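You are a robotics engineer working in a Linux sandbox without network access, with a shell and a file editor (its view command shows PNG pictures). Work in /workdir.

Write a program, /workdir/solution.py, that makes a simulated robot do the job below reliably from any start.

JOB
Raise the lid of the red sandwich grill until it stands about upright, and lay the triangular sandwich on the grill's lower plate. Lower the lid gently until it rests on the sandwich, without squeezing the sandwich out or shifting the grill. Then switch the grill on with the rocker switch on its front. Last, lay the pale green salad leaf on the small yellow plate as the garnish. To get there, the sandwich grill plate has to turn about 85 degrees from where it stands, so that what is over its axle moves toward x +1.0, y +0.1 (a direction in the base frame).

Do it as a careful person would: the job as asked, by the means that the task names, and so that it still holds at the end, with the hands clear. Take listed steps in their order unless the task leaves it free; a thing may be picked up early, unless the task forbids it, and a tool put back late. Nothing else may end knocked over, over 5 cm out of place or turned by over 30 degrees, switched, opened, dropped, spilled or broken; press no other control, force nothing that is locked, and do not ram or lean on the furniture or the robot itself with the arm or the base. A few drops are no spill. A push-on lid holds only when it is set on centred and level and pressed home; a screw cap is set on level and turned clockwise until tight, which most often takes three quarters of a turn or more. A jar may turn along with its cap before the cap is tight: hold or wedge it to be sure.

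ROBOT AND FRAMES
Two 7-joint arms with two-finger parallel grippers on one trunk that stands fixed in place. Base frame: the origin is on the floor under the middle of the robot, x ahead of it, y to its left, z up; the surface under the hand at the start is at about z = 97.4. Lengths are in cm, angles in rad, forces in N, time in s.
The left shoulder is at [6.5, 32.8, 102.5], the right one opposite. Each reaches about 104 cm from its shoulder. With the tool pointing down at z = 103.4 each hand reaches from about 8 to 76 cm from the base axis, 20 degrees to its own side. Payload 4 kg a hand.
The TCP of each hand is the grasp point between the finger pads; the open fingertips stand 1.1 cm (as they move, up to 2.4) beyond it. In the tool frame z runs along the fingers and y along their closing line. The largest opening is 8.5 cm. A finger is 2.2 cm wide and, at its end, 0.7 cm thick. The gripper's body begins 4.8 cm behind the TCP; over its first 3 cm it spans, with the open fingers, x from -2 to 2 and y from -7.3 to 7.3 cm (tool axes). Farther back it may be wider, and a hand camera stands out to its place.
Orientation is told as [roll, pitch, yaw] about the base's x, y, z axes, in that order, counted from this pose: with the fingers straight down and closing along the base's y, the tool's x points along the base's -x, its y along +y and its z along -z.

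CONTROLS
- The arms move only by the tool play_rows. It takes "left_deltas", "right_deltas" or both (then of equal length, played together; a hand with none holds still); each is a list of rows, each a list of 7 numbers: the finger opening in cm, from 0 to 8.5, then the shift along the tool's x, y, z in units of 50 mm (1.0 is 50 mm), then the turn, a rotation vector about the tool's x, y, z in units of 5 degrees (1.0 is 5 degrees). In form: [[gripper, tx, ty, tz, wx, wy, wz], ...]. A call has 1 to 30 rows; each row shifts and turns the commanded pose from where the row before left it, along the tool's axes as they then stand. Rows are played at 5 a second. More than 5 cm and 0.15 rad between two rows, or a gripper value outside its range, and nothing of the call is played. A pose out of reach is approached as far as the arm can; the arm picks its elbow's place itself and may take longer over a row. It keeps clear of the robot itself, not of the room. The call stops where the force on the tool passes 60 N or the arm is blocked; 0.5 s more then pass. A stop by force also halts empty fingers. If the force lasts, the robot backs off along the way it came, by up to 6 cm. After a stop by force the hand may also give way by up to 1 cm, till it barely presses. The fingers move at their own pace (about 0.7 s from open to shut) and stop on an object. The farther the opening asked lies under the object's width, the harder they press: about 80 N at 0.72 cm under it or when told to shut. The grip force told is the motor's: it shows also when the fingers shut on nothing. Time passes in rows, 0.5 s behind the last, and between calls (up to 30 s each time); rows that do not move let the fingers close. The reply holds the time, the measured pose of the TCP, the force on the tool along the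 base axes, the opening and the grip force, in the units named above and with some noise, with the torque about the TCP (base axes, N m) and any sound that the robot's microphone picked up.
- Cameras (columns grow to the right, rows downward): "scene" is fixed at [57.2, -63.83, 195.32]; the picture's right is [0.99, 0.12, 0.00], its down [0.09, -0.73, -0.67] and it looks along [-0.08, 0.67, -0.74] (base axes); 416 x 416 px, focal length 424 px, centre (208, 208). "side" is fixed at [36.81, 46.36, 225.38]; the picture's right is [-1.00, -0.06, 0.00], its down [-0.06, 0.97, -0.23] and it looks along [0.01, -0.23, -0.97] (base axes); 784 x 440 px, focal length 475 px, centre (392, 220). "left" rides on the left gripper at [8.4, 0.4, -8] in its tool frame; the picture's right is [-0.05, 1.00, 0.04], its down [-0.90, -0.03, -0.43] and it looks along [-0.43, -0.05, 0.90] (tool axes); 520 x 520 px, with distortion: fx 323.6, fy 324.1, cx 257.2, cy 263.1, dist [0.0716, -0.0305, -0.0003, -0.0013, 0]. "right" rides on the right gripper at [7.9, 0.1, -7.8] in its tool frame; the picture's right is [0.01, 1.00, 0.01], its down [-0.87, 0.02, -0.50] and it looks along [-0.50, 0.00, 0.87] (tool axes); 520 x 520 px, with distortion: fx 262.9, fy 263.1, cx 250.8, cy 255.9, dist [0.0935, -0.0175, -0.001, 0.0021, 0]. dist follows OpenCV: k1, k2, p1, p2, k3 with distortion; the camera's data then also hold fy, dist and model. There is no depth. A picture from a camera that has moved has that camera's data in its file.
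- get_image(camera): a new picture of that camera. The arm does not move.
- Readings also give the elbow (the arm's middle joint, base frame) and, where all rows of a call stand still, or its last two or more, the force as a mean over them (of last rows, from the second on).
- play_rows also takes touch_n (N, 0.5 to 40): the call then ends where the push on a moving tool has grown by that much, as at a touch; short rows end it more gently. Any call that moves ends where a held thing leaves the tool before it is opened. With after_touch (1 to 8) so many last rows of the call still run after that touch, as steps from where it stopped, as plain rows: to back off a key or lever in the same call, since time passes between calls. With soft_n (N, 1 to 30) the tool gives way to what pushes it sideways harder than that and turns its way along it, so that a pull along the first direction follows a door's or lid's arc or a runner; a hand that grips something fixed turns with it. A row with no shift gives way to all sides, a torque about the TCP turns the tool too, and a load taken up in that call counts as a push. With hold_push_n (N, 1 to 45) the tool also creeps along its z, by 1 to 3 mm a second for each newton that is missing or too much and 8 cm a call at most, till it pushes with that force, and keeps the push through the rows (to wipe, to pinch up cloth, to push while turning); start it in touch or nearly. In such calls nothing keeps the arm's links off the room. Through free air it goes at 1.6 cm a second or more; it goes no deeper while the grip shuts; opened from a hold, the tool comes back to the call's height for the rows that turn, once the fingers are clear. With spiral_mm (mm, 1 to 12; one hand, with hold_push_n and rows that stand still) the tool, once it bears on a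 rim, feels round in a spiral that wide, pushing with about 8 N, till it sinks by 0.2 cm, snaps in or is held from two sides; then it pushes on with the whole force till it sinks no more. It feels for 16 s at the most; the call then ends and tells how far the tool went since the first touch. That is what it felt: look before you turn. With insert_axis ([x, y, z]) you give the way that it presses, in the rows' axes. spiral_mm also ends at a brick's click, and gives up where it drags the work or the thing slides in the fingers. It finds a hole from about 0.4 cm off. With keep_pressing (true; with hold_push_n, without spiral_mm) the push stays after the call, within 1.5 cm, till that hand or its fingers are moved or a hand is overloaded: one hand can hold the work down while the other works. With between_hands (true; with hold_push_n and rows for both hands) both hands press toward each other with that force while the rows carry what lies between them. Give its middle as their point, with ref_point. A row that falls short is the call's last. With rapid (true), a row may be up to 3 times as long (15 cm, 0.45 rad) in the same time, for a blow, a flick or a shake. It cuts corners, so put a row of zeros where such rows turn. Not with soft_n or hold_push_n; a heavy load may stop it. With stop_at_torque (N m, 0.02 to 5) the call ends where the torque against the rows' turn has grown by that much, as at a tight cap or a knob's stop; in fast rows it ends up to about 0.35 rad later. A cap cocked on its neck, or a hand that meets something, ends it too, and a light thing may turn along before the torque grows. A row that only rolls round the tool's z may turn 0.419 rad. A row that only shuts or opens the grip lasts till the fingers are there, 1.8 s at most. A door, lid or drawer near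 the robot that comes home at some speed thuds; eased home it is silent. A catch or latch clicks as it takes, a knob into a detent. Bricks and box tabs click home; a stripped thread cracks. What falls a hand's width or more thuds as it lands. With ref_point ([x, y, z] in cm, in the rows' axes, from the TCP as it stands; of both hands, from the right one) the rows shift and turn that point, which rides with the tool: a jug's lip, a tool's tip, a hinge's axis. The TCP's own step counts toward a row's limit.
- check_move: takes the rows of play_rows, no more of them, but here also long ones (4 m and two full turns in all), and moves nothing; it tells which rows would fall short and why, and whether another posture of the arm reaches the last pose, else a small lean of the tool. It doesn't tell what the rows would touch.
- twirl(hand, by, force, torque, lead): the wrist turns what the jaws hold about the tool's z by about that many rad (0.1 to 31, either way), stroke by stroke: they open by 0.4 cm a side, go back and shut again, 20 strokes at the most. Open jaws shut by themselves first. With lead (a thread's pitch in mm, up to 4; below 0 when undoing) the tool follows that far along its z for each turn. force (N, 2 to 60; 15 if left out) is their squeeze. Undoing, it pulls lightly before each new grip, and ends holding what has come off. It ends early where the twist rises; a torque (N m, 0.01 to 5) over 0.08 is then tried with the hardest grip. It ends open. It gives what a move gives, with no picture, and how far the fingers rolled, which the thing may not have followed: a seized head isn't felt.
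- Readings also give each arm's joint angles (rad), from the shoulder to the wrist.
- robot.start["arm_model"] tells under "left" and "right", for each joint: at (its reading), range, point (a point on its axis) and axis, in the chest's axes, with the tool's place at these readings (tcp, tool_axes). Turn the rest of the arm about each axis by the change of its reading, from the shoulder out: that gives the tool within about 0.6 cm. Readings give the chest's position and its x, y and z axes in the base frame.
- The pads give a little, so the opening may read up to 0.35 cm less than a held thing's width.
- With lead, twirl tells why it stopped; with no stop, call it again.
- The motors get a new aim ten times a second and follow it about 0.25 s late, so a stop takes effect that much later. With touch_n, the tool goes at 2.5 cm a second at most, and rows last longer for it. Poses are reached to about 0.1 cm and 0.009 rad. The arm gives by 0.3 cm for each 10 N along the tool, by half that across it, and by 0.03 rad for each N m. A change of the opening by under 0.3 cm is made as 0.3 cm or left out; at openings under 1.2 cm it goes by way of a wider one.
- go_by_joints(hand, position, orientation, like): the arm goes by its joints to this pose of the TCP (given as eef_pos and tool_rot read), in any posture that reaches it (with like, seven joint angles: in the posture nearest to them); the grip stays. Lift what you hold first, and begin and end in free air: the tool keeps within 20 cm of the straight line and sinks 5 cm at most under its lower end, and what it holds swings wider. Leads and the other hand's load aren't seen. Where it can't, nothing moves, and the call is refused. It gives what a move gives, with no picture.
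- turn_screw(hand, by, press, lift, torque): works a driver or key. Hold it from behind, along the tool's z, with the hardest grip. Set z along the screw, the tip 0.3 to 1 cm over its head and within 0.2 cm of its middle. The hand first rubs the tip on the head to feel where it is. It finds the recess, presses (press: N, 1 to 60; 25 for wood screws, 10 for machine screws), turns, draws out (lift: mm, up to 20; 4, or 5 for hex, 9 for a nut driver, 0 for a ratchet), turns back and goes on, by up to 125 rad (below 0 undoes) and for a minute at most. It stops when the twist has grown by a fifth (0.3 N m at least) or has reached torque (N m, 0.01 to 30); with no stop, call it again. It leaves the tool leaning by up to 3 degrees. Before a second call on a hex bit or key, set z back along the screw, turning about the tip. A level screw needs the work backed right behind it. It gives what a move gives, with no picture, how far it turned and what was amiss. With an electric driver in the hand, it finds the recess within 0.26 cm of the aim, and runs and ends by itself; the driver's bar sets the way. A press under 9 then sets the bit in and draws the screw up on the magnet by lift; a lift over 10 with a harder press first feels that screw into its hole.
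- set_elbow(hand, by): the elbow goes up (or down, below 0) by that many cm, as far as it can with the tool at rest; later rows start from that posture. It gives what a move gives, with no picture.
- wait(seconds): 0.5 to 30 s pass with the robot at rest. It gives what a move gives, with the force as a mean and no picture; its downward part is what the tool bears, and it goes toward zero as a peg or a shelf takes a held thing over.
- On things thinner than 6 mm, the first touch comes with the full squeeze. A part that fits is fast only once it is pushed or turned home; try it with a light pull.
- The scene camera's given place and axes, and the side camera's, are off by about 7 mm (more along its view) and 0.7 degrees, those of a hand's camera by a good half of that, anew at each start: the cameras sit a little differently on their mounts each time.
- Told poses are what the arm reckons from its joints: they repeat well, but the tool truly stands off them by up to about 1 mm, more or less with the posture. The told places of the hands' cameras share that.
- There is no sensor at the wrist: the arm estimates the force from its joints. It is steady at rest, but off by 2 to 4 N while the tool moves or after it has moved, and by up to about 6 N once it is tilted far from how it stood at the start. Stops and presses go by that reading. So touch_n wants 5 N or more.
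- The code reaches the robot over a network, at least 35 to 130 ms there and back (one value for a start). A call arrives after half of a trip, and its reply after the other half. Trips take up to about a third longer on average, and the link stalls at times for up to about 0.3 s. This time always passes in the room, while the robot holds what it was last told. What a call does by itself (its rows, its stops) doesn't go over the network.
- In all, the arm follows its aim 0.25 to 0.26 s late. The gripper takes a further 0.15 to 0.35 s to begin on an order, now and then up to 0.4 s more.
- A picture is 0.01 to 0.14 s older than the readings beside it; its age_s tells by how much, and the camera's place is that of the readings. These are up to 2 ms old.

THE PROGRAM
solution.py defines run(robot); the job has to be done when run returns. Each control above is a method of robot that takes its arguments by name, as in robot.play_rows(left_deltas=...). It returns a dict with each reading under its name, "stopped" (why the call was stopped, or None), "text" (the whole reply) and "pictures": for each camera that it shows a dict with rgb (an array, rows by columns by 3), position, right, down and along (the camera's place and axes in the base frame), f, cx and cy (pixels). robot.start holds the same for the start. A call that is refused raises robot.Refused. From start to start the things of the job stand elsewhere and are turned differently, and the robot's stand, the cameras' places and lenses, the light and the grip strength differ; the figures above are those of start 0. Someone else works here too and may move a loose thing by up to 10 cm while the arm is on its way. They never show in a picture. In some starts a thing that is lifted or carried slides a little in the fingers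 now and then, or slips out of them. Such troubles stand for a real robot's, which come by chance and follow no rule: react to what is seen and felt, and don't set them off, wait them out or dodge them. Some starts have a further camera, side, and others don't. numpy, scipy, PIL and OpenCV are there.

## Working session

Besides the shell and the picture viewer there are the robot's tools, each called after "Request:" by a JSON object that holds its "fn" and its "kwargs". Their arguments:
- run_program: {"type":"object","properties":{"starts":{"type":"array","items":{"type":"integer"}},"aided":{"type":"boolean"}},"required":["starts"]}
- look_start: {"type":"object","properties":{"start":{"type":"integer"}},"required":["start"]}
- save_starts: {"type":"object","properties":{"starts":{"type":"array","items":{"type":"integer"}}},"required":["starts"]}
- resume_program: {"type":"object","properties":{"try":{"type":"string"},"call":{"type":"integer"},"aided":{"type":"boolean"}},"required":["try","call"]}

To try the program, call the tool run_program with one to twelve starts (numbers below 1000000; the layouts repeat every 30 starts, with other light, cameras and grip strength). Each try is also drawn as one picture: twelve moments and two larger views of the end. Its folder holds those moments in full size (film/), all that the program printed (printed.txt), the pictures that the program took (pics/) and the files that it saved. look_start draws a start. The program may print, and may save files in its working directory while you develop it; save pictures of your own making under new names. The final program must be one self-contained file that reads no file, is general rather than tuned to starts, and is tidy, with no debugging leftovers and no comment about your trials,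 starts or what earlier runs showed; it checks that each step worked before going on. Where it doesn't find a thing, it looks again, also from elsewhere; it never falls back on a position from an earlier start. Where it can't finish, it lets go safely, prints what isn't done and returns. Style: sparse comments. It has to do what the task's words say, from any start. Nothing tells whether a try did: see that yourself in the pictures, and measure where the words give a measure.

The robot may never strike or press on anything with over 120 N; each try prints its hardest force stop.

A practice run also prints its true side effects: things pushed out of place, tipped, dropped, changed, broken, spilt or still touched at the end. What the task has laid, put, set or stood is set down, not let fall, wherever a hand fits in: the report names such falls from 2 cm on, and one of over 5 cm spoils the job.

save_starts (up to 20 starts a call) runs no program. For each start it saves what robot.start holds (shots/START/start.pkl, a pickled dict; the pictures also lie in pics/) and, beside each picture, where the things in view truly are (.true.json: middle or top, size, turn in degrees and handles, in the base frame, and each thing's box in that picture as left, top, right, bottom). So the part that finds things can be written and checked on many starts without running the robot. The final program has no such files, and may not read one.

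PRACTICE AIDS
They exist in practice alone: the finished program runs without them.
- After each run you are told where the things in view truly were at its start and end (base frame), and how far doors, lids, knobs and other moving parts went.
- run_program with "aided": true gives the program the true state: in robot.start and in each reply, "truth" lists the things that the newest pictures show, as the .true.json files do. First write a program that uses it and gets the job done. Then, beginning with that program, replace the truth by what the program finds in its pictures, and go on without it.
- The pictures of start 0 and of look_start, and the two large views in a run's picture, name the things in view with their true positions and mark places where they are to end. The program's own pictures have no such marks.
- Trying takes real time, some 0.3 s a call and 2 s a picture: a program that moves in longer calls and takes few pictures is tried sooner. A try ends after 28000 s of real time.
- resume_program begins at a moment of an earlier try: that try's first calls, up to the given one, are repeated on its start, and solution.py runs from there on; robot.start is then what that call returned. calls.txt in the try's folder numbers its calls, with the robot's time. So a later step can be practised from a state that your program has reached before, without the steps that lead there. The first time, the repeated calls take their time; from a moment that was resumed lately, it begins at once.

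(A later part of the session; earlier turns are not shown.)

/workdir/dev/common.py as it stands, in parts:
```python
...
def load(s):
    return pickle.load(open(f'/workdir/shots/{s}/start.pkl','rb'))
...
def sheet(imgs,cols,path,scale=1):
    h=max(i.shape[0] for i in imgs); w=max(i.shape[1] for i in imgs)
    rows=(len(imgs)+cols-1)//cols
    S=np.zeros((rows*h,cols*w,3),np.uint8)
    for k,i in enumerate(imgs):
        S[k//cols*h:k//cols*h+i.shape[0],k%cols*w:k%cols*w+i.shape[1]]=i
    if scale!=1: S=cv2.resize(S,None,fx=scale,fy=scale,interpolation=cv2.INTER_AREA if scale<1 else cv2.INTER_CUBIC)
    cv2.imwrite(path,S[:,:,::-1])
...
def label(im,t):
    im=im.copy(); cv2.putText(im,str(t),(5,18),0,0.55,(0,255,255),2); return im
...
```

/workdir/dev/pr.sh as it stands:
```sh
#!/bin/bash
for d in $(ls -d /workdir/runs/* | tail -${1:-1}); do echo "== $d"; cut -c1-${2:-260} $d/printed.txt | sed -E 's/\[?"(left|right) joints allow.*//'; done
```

```bash
cd /workdir; dev/pr.sh 8 320 | grep -v '^ *$'; ls runs/008_start0; cd dev; python3 -c "
from common import *
ims=[]
for s in [1,3,5,8,10,22,29]:
    log=pickle.load(open(f'../runs/008_start{s}/log.pkl','rb'))
    ims+=[label(log[i][1]['rgb'],s) for i in (0,1,2,3,5,7,10)]
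sheet(ims,7,'../pics/s.png',0.48)"
```

```text
== /workdir/runs/008_start0
canon t8.4 [ 43.07  25.   122.  ] e [0. 0. 0.] w 8.51 0.1 F [-0.9  1.7  0.1] q [ 0.17 -0.19 -0.13  1.6   0.13  1.24  0.21]  
canon t49.4 [ 42.01 -24.96 121.99] e [0. 0. 0.] w 8.51 0.1 F [ 1.4 -0.9  0.4] q [ 0.14 -0.17 -0.07  1.54  0.01  1.33 -0.04]  
== /workdir/runs/008_start1
canon t10.1 [ 43.01  25.04 121.98] e [0. 0. 0.] w 8.51 0.0 F [-0.9  1.1 -2.1] q [ 0.13 -0.19 -0.15  1.6   0.12  1.23  0.22]  
canon t49.5 [ 42.02 -24.97 121.97] e [0. 0. 0.] w 8.51 0.0 F [ 1.7 -1.2  0.9] q [ 0.04 -0.17 -0.15  1.54 -0.01  1.33 -0.02]  
== /workdir/runs/008_start10
canon t8.2 [ 42.97  25.02 121.99] e [0. 0. 0.] w 8.52 0.1 F [ 0.9  1.7 -0.2] q [ 0.18 -0.19 -0.13  1.6   0.13  1.23  0.21]  
canon t49.0 [ 41.98 -25.02 122.01] e [0. 0. 0.] w 8.52 0.0 F [-0.1 -1.   1.2] q [ 0.12 -0.16 -0.08  1.54 -0.    1.33 -0.03]  
== /workdir/runs/008_start22
canon t9.9 [ 43.05  24.98 122.01] e [0. 0. 0.] w 8.53 0.1 F [-1.   0.6  1.9] q [ 0.12 -0.19 -0.17  1.6   0.12  1.23  0.22]  
canon t49.9 [ 42.02 -24.97 122.  ] e [0. 0. 0.] w 8.53 0.1 F [-0.8  0.7  0.3] q [ 0.06 -0.16 -0.14  1.54 -0.01  1.33 -0.03]  
== /workdir/runs/008_start29
canon t8.4 [ 42.99  25.02 122.  ] e [0. 0. 0.] w 8.5 0.0 F [-0.6 -1.5  0.5] q [ 0.17 -0.19 -0.13  1.6   0.13  1.23  0.21]  
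canon t47.4 [ 41.95 -25.01 122.03] e [0. 0. 0.] w 8.5 0.0 F [-0.9  0.5  0.8] q [ 0.11 -0.17 -0.1   1.54  0.    1.33 -0.04]  
== /workdir/runs/008_start3
canon t8.6 [ 43.05  24.99 121.97] e [0. 0. 0.] w 8.51 0.0 F [-2.5  1.1  1. ] q [ 0.18 -0.19 -0.13  1.6   0.14  1.24  0.2 ]  
canon t51.2 [ 42.01 -24.98 121.97] e [0. 0. 0.] w 8.51 0.0 F [-1.1  0.7 -1.8] q [ 0.14 -0.17 -0.07  1.55  0.01  1.32 -0.04]  
== /workdir/runs/008_start5
canon t8.5 [ 43.04  24.98 121.99] e [0. 0. 0.] w 8.53 0.2 F [ 1.1 -0.1 -0.6] q [ 0.12 -0.19 -0.17  1.6   0.12  1.23  0.22]  
canon t48.7 [ 42.01 -25.   121.98] e [0. 0. 0.] w 8.53 0.0 F [-1.6 -1.3  1.4] q [ 0.11 -0.17 -0.09  1.54 -0.    1.33 -0.04]  
== /workdir/runs/008_start8
canon t10.2 [ 43.05  25.03 122.01] e [0. 0. 0.] w 8.51 0.0 F [-0.9 -0.3  0.5] q [ 0.13 -0.19 -0.16  1.6   0.12  1.23  0.22]  
canon t51.3 [ 41.97 -24.95 122.05] e [0. 0. 0.] w 8.51 0.1 F [-0.3 -2.1  2.2] q [ 0.14 -0.17 -0.08  1.54  0.01  1.33 -0.04]  
calls.txt
film
film.png
log.pkl
pics
printed.txt
solution.py
```

View /workdir/pics/s.png

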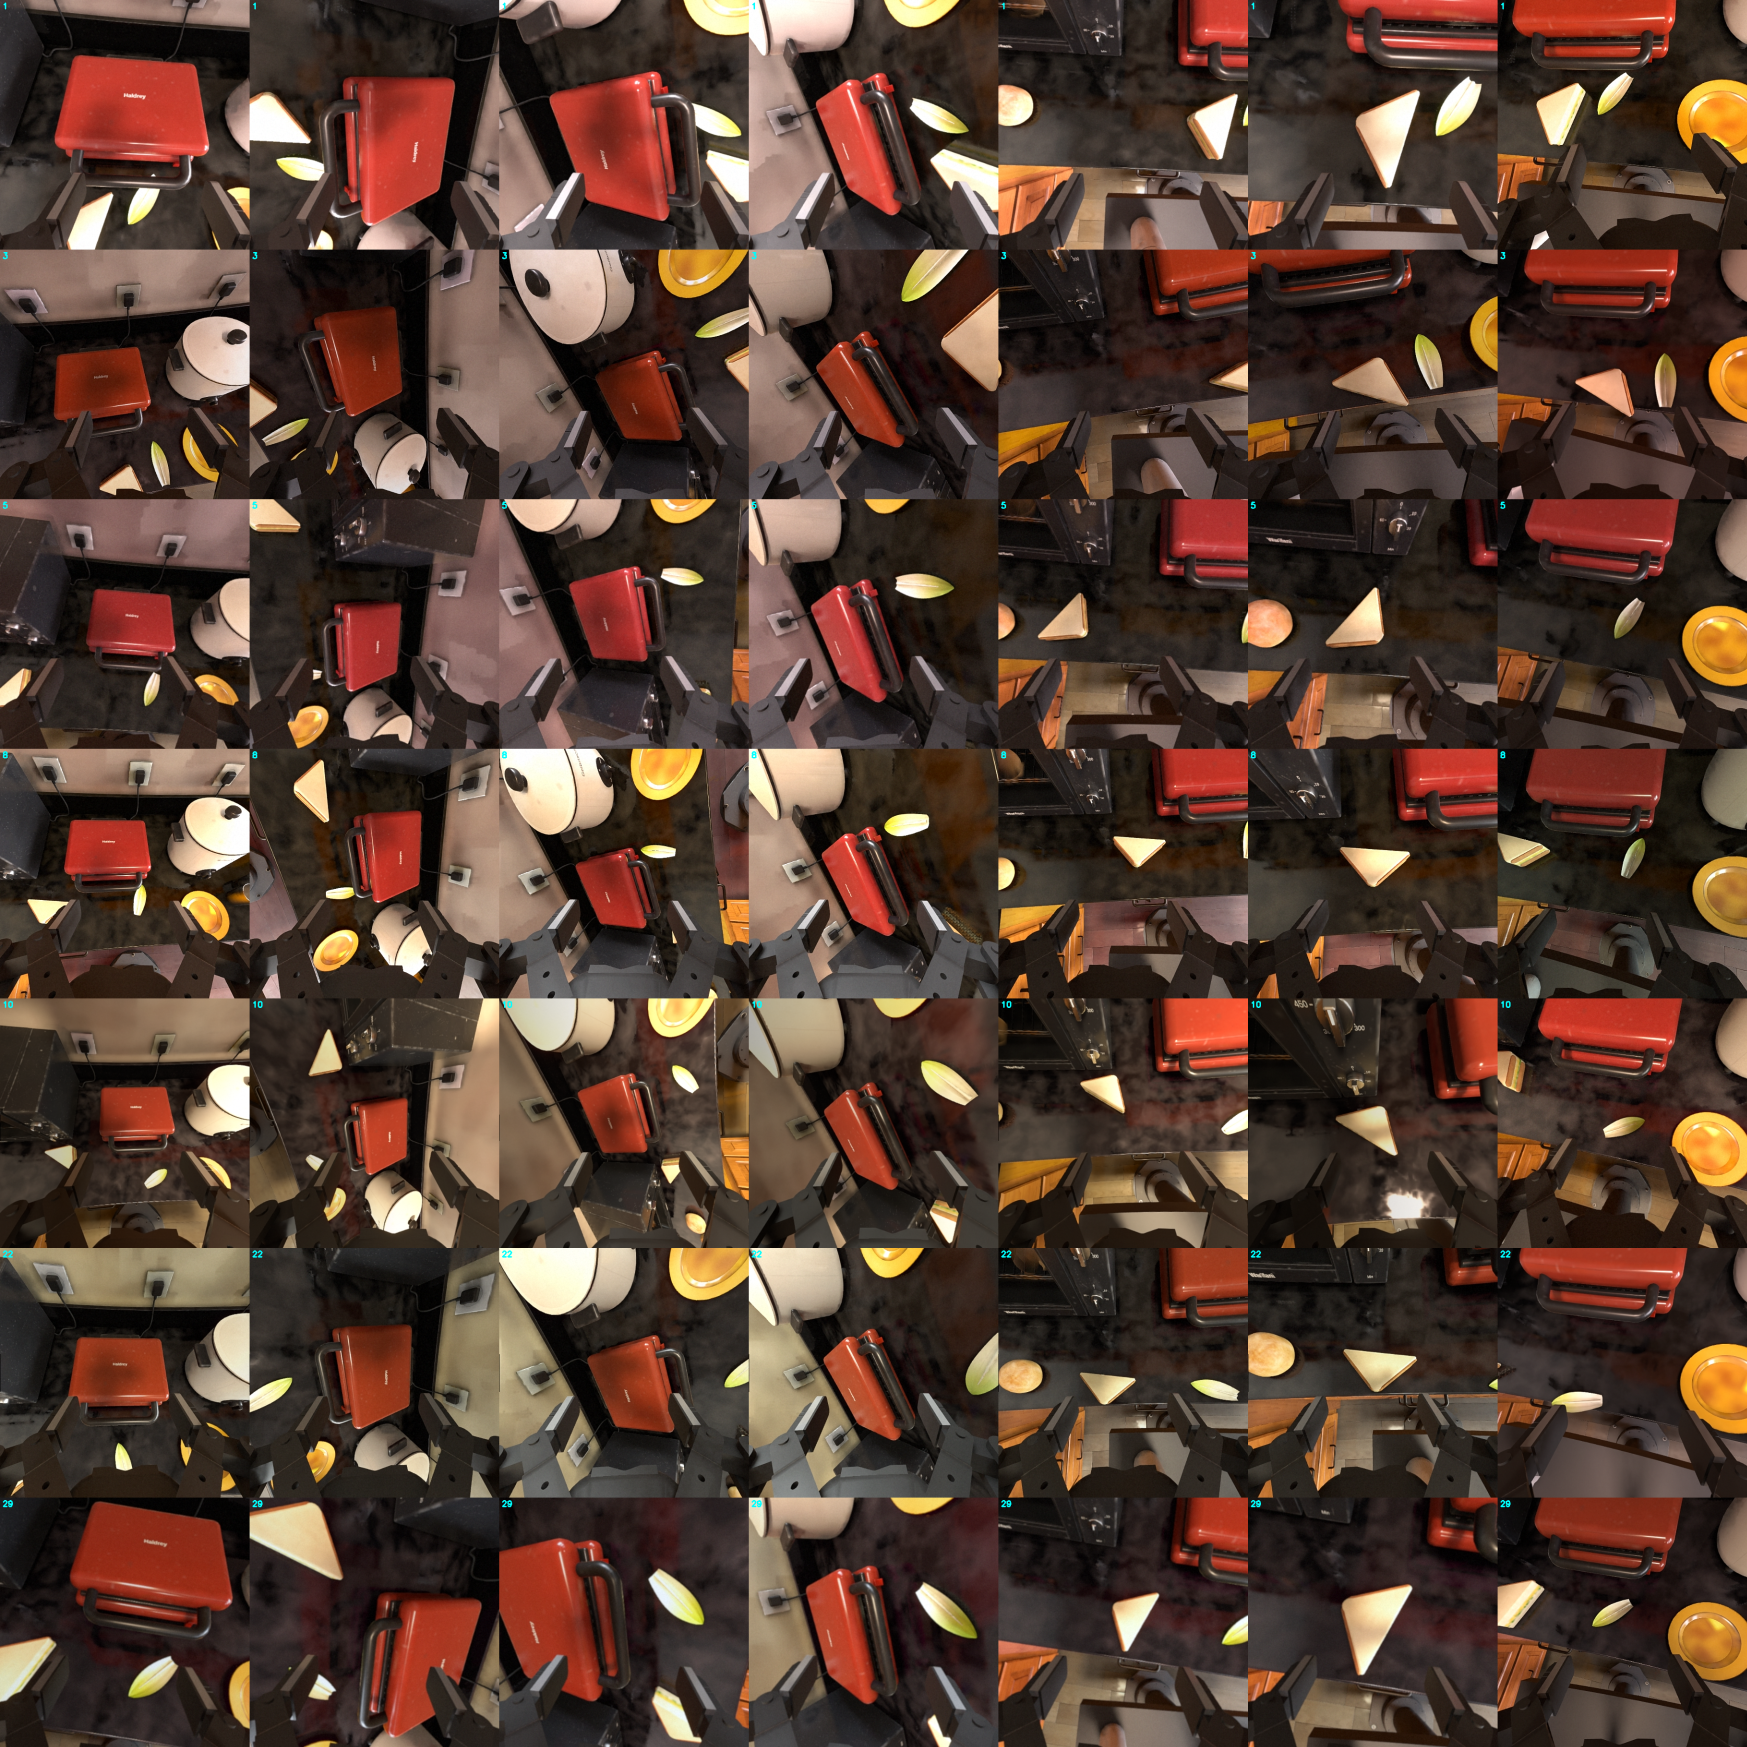

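```bash
cd /workdir; ls; ls dev runs; cat dev/lib0.py; cat dev/common.py; cat dev/sh.py dev/pr.sh
```

```text
dev
pics
runs
shots
solution.py
start0
dev:
common.py
lib0.py
pr.sh
sh.py

runs:
003_start0
004_start0
005_start0
005_start5
006_start0
007_start0
007_start2
008_start0
008_start1
008_start10
008_start22
008_start29
008_start3
008_start5
008_start8
import numpy as np, cv2, pickle
from scipy.spatial.transform import Rotation as Rot
np.set_printoptions(precision=2,suppress=True,linewidth=200)
DOWN=np.diag([-1.,1.,-1.])
def rz(a): return Rot.from_euler('z',a,degrees=True).as_matrix()
def ry(a): return Rot.from_euler('y',a,degrees=True).as_matrix()
def rx(a): return Rot.from_euler('x',a,degrees=True).as_matrix()
def aim(head,tilt,spin):
    # fingers lean by tilt from straight down toward heading; spin 0 = camera under/behind, 180 = camera on top
    return rz(head)@ry(-tilt)@rz(spin)@DOWN
class Arm:
    def __init__(s,robot,hand):
        s.robot=robot; s.hand=hand; s.take(robot.start); s.grip=min(8.5,s.width); s.sync()
    def sync(s): s.cp,s.cR=s.p,s.R
    def take(s,r):
        h=s.hand; s.r=r
        s.p=np.array(r[h+'_eef_pos']); s.R=Rot.from_euler('xyz',r[h+'_tool_rot']).as_matrix()@DOWN
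        s.width=r[h+'_width']; s.f=np.array(r[h+'_force']); s.q=np.array(r[h+'_joint angles'])
        return r
    def show(s,tag=''):
        r=s.r;h=s.hand
        extra=[l for l in r['text'].split('\n') if not l.startswith(('left_','right_','chest','time')) and 'joints allow' not in l]
        print(tag,'t%.1f'%r['time'],s.p,'e',s.p-s.cp,'w',s.width,r[h+'_gripper_force'],'F',s.f,'q',s.q,r['stopped'] or '',extra or '')
    def rows(s,path,step=4.,turn=0.14):
        p,R=s.cp,s.cR; rows=[]
        for w in path:
            p1,R1=np.array(w[0],float),w[1]
            if len(w)>2: s.grip=w[2]
            v=Rot.from_matrix(R.T@R1).as_rotvec()
            n=max(1,int(np.ceil(max(np.linalg.norm(p1-p)/step,np.linalg.norm(v)/turn))))
            for k in range(n):
                Rk=R@Rot.from_rotvec(v*k/n).as_matrix()
                rows.append([float(s.grip),*(Rk.T@(p1-p)/n/5).tolist(),*(np.degrees(v)/n/5).tolist()])
            p,R=p1,R1
        s.cp,s.cR=p,R
        return rows
    def go(s,*path,step=4.,turn=0.14,**kw):
        rows=s.rows(path,step,turn)
        for i in range(0,len(rows),30):
            r=s.take(s.robot.play_rows(**{s.hand+'_deltas':rows[i:i+30]},**kw))
            if r['stopped'] or 'out of reach' in r['text']: s.sync(); break
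        return r
    def setgrip(s,w):
        s.grip=w
        return s.take(s.robot.play_rows(**{s.hand+'_deltas':[[w,0,0,0,0,0,0]]}))
    def joints(s,p,R,like=None):
        kw={} if like is None else {'like':list(map(float,like))}
        s.take(s.robot.go_by_joints(hand=s.hand,position=list(map(float,p)),orientation=Rot.from_matrix(R@DOWN).as_euler('xyz').tolist(),**kw)); s.sync()
    def pic(s,cam=None):
        r=s.robot.get_image(camera=cam or s.hand)
        return r['pictures'][cam or s.hand]
def tr(r,name):
    for t in r['truth']:
        if t['name']==name: return t
def gframe(r):
    l=tr(r,'sandwich grill plate')
    h=np.array(l['handles'][0]); p=np.array(l['pivot']); k=np.linalg.norm(p-h)/32.165
    d=(p-h)[:2]; d/=np.linalg.norm(d)
    yaw=np.degrees(np.arctan2(d[1],d[0]))
    return p-rz(yaw)@np.array([12.55,0,7.6])*k,yaw,k
def unit(v): v=np.array(v,float); return v/np.linalg.norm(v)
def between(a,b):
    c=np.cross(a,b); return Rot.from_rotvec(c/max(np.linalg.norm(c),1e-9)*np.arctan2(np.linalg.norm(c),a@b)).as_matrix()
def lookpose(A,eye,target,twist):
    st=A.robot.start; p=st['pictures'][A.hand]; R0=Rot.from_euler('xyz',st[A.hand+'_tool_rot']).as_matrix()@DOWN
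    m=(p['position']-st[A.hand+'_eef_pos'])@R0; a=p['along']@R0
    R=rz(twist)@DOWN; R=between(R@a,unit(np.array(target)-eye))@R
    return np.array(eye)-R@m,R
import pickle, json, glob, numpy as np, cv2
def load(s):
    return pickle.load(open(f'/workdir/shots/{s}/start.pkl','rb'))
def truth(s):
    T={}
    for f in glob.glob(f'/workdir/shots/{s}/pics/*.true.json'):
        for t in json.load(open(f))['things']: T[t['name']]=t
    return T
def sheet(imgs,cols,path,scale=1):
    h=max(i.shape[0] for i in imgs); w=max(i.shape[1] for i in imgs)
    rows=(len(imgs)+cols-1)//cols
    S=np.zeros((rows*h,cols*w,3),np.uint8)
    for k,i in enumerate(imgs):
        S[k//cols*h:k//cols*h+i.shape[0],k%cols*w:k%cols*w+i.shape[1]]=i
    if scale!=1: S=cv2.resize(S,None,fx=scale,fy=scale,interpolation=cv2.INTER_AREA if scale<1 else cv2.INTER_CUBIC)
    cv2.imwrite(path,S[:,:,::-1])
import os
def loadpic(png):
    p=json.load(open(png[:-4]+'.json'))
    for k in ['position','right','down','along','dist']:
        if k in p: p[k]=np.array(p[k],float)
    p['rgb']=cv2.imread(png)[:,:,::-1].copy(); p['name']=os.path.basename(png)[:-4]
    return p
def label(im,t):
    im=im.copy(); cv2.putText(im,str(t),(5,18),0,0.55,(0,255,255),2); return im
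np.set_printoptions(precision=2,suppress=True,linewidth=200)
def gframe(s):
    "origin on the counter under the grill's middle, x toward the hinge, scale"
    T=truth(s%30); l=T['sandwich grill plate']
    h=np.array(l['handles'][0]); p=np.array(l['pivot']); d=(p-h)[:2]; k=np.linalg.norm(d)/32.13; d/=np.linalg.norm(d)
    R=np.array([[d[0],-d[1],0],[d[1],d[0],0],[0,0,1]])
    o=p-R@np.array([12.55,0,7.6])*k; o[2]=T['sandwich']['foot_top_z'][0]
    return o,R,k
def proj(p,X):
    X=np.atleast_2d(X)-p['position']; z=X@p['along']; x=X@p['right']/z; y=X@p['down']/z
    if 'dist' in p:
        k1,k2,p1,p2,k3=p['dist']; r=x*x+y*y; g=1+k1*r+k2*r*r+k3*r**3
        x,y=x*g+2*p1*x*y+p2*(r+2*x*x),y*g+p1*(r+2*y*y)+2*p2*x*y
    return np.c_[p['cx']+p['f']*x,p['cy']+p.get('fy',p['f'])*y]
def ray(p,uv):
    uv=np.array(uv,float).reshape(-1,1,2)
    K=np.array([[p['f'],0,p['cx']],[0,p.get('fy',p['f']),p['cy']],[0,0,1]])
    n=cv2.undistortPoints(uv,K,np.array(p.get('dist',np.zeros(5)),float)).reshape(-1,2)
    d=n[:,:1]*p['right']+n[:,1:]*p['down']+p['along']
    return d/np.linalg.norm(d,axis=1)[:,None]
def tri(rs):
    A=sum(np.eye(3)-np.outer(d,d) for o,d in rs); b=sum((np.eye(3)-np.outer(d,d))@o for o,d in rs)
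    X=np.linalg.solve(A,b); return X,[round(float(np.linalg.norm(np.cross(X-o,d))),2) for o,d in rs]
def tri_pics(run,s,obs,cam='left'):
    o,R,k=gframe(s); rs=[]
    for n,u,v in obs:
        p=loadpic('/workdir/runs/%s/pics/%03d_%s.png'%(run,n,cam))
        rs.append(((p['position']-o)@R/k, ray(p,[u%520,v%520])[0]@R))
    return tri(rs)
import sys
from common import *
cols=int(sys.argv[1]); sc=float(sys.argv[2])
sheet([label(cv2.imread(f)[:,:,::-1],f.split('/')[-3].split('_')[-1]+' '+os.path.basename(f)[:-4]) for f in sys.argv[3:]],cols,'/workdir/pics/s.png',sc)
#!/bin/bash
for d in $(ls -d /workdir/runs/* | tail -${1:-1}); do echo "== $d"; cut -c1-${2:-260} $d/printed.txt | sed -E 's/\[?"(left|right) joints allow.*//'; done
```

```bash
cd /workdir; sed -n '/^def run/,$p' solution.py; ls dev/*.py; cat shots/0/pics/*left.true.json | head -c 3000
```

```text
def run(robot):
    L=Arm(robot,'left'); Q=Arm(robot,'right')
    o,yaw,k=gframe(robot.start); G=rz(yaw); g=lambda *a:o+k*G@np.array(a,float)
    log=[]
    def look(A,eye,t,tw,tag):
        p=lookpose(A,eye,t,tw); A.go(p,p)
        if A.r['stopped'] or 'out of' in A.r['text']: A.show(tag)
        r=robot.get_image(camera=A.hand)
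        log.append((tag,r['pictures'][A.hand],r['truth'],A.p,A.R,A.f,A.q))
    L.go((L.p+[0,0,8],L.R))
    L.joints([43,25,122],aim(0,30,150),[0,0,0,1.6,0,1.2,0]); L.show('canon')
    look(L,[44,14,136],[61,12,97],180,'g')
    look(L,[42,28,130],[62,15,97],255,'g')
    L.go(lookpose(L,[44,14,136],[61,12,97],170))
    look(L,[42,-4,130],[62,9,97],85,'g')
    look(L,g(-42,-10,27),g(-8,-3,4),85,'g')
    look(L,g(-38,-2,36),g(-28,3,0),120,'survey')
    look(L,g(-36,27,38),g(-30,27,0),180,'survey')
    s=tr(robot.start,'sandwich'); c=np.array(s['centre'])
    look(L,c+G@[-9,-7,22],c,100,'s')
    look(L,c+G@[-5,0,24],c,180,'s')
    look(L,c+G@[-9,6,22],c,260,'s')
    L.go((g(-32,22,25),aim(0,20,180)))
    Q.take(L.r); Q.go((Q.p+[0,0,8],Q.R)); Q.joints([42,-25,122],aim(10,25,180),[0,0,0,1.6,0,1.2,0]); Q.show('canon')
    look(Q,g(-36,-32,36),g(-30,-32,0),190,'rs')
    look(Q,g(-36,-12,36),g(-30,-7,0),190,'rs')
    c=np.array(tr(robot.start,'endive leaf')['centre'])
    look(Q,c+G@[-7,-6,24],c,140,'l')
    look(Q,c+G@[-5,0,25],c,250,'l')
    if k>0.999 and k<1.002:
        L.go((g(-30,8,22),aim(yaw,0,180)))
        look(Q,g(-30,-22,36),g(-30,8,32),90,'hand'); log.append((L.p,L.R))
        L.go((g(-30,8,22),aim(yaw,0,90)))
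        look(Q,g(-30,-22,36),g(-30,8,32),90,'hand'); log.append((L.p,L.R))
    pickle.dump(log,open('log.pkl','wb'))
    print(' '*1600)
dev/common.py
dev/lib0.py
dev/sh.py
{"time_s": 0.0, "things": [{"name": "sandwich grill plate", "centre": [69.9, 21.1, 107.4], "handles": [[52.9, 19.5, 106.5]], "moves": "turns", "axis": [-0.09, 1.0, 0.0], "pivot": [84.9, 22.4, 105.0], "now": -0.0, "shut_open": [0.0, 100.0], "box": [86, 449, 302, 532]}, {"name": "sandwich", "centre": [37.3, 52.9, 99.8], "size": [14.9, 7.7, 4.8], "yaw": 25.0, "tilt": 0, "foot_top_z": [97.4, 102.2], "box": [455, 141, 524, 336]}, {"name": "sandwich grill switch", "centre": [58.9, 8.3, 100.4], "handles": [[58.6, 8.3, 99.7]], "moves": "turns", "axis": [0.09, -1.0, 0.0], "pivot": [59.0, 8.3, 100.4], "now": -7.0, "shut_open": [-7.0, 7.0], "box": [4, 439, 25, 456]}, {"name": "endive leaf", "centre": [43.3, 7.8, 98.2], "size": [4.7, 12.5, 1.7], "yaw": -133.0, "tilt": 0, "foot_top_z": [97.1, 99.2], "box": [-10, 251, 5, 311]}, {"name": "used plate", "centre": [47.8, -14.9, 98.5], "size": [18.4, 18.4, 2.1], "yaw": -123.0, "tilt": 0, "foot_top_z": [97.4, 99.5]}, {"name": "rice cup", "centre": [50.2, -32.4, 102.0], "size": [7.7, 7.5, 9.1], "yaw": -136.0, "tilt": 0, "foot_top_z": [97.4, 106.5]}, {"name": "toaster oven temperature dial", "centre": [56.3, 54.0, 118.0], "handles": [[56.4, 54.0, 118.0]], "moves": "turns", "axis": [1.0, 0.09, 0.0], "pivot": [57.4, 54.1, 118.0], "now": 0.0, "shut_open": [0.0, 270.0]}, {"name": "toaster oven timer dial", "centre": [56.3, 54.0, 107.4], "handles": [[56.4, 54.0, 107.4]], "moves": "turns", "axis": [1.0, 0.09, 0.0], "pivot": [57.4, 54.1, 107.4], "now": 0.0, "shut_open": [0.0, 270.0]}, {"name": "rice cooker heat dial", "centre": [61.8, -20.4, 103.0], "handles": [[62.0, -20.4, 103.0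]], "moves": "turns", "axis": [-1.0, -0.09, 0.0], "pivot": [62.9, -20.3, 103.0], "now": 210.0, "shut_open": [210.0, 0.0]}, {"name": "can cupboard drawer", "centre": [52.8, 37.2, 82.0], "handles": [[28.3, 35.0, 84.3]], "moves": "slides", "axis": [-1.0, -0.09, 0.0], "now": 0.0, "shut_open": [0.0, 43.6], "box": [-12, 77, 525, 177]}, {"name": "popping corn cup", "centre": [68.8, -43.3, 102.0], "size": [7.7, 7.5, 9.1], "yaw": -52.0, "tilt": 0, "foot_top_z": [97.4, 106.5]}, {"name": "sandwich grill", "centre": [72.4, 21.3, 101.0], "size": [32.0, 28.1, 7.2], "yaw": -85.0, "tilt": 0, "foot_top_z": [97.4, 104.6], "box": [-12, 425, 309, 532]}, {"name": "rice cooker lid", "centre": [75.7, -19.2, 120.4], "size": [25.6, 25.2, 6.7], "yaw": -85.0, "tilt": 0, "foot_top_z": [117.0, 123.8], "handles": [[75.7, -19.2, 122.9]]}, {"name": "rice cooker", "centre": [75.7, -19.2, 107.6], "size": [32.0, 25.2, 20.3], "yaw": -85.0, "tilt": 0, "foot_top_z": [97.4, 117.7], "handles": [[77.0, -34.1, 113.7], [74.4, -4.3, 113.7]]}]}
```

```bash
cd /workdir/dev; cat > v1.py <<'E'
from common import *
ims=[]
for s in [0,5,22,29]:
    log=pickle.load(open(f'../runs/008_start{s}/log.pkl','rb'))
    for i in range(4): ims.append(label(log[i][1]['rgb'],f'{s} {i}'))
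sheet(ims,4,'../pics/s.png',0.9)
log=pickle.load(open(f'../runs/008_start0/log.pkl','rb'))
sheet([log[13][1]['rgb'],log[15][1]['rgb']],2,'../pics/s2.png',1.5)
E
python3 v1.py
```

```text
(no output)
```

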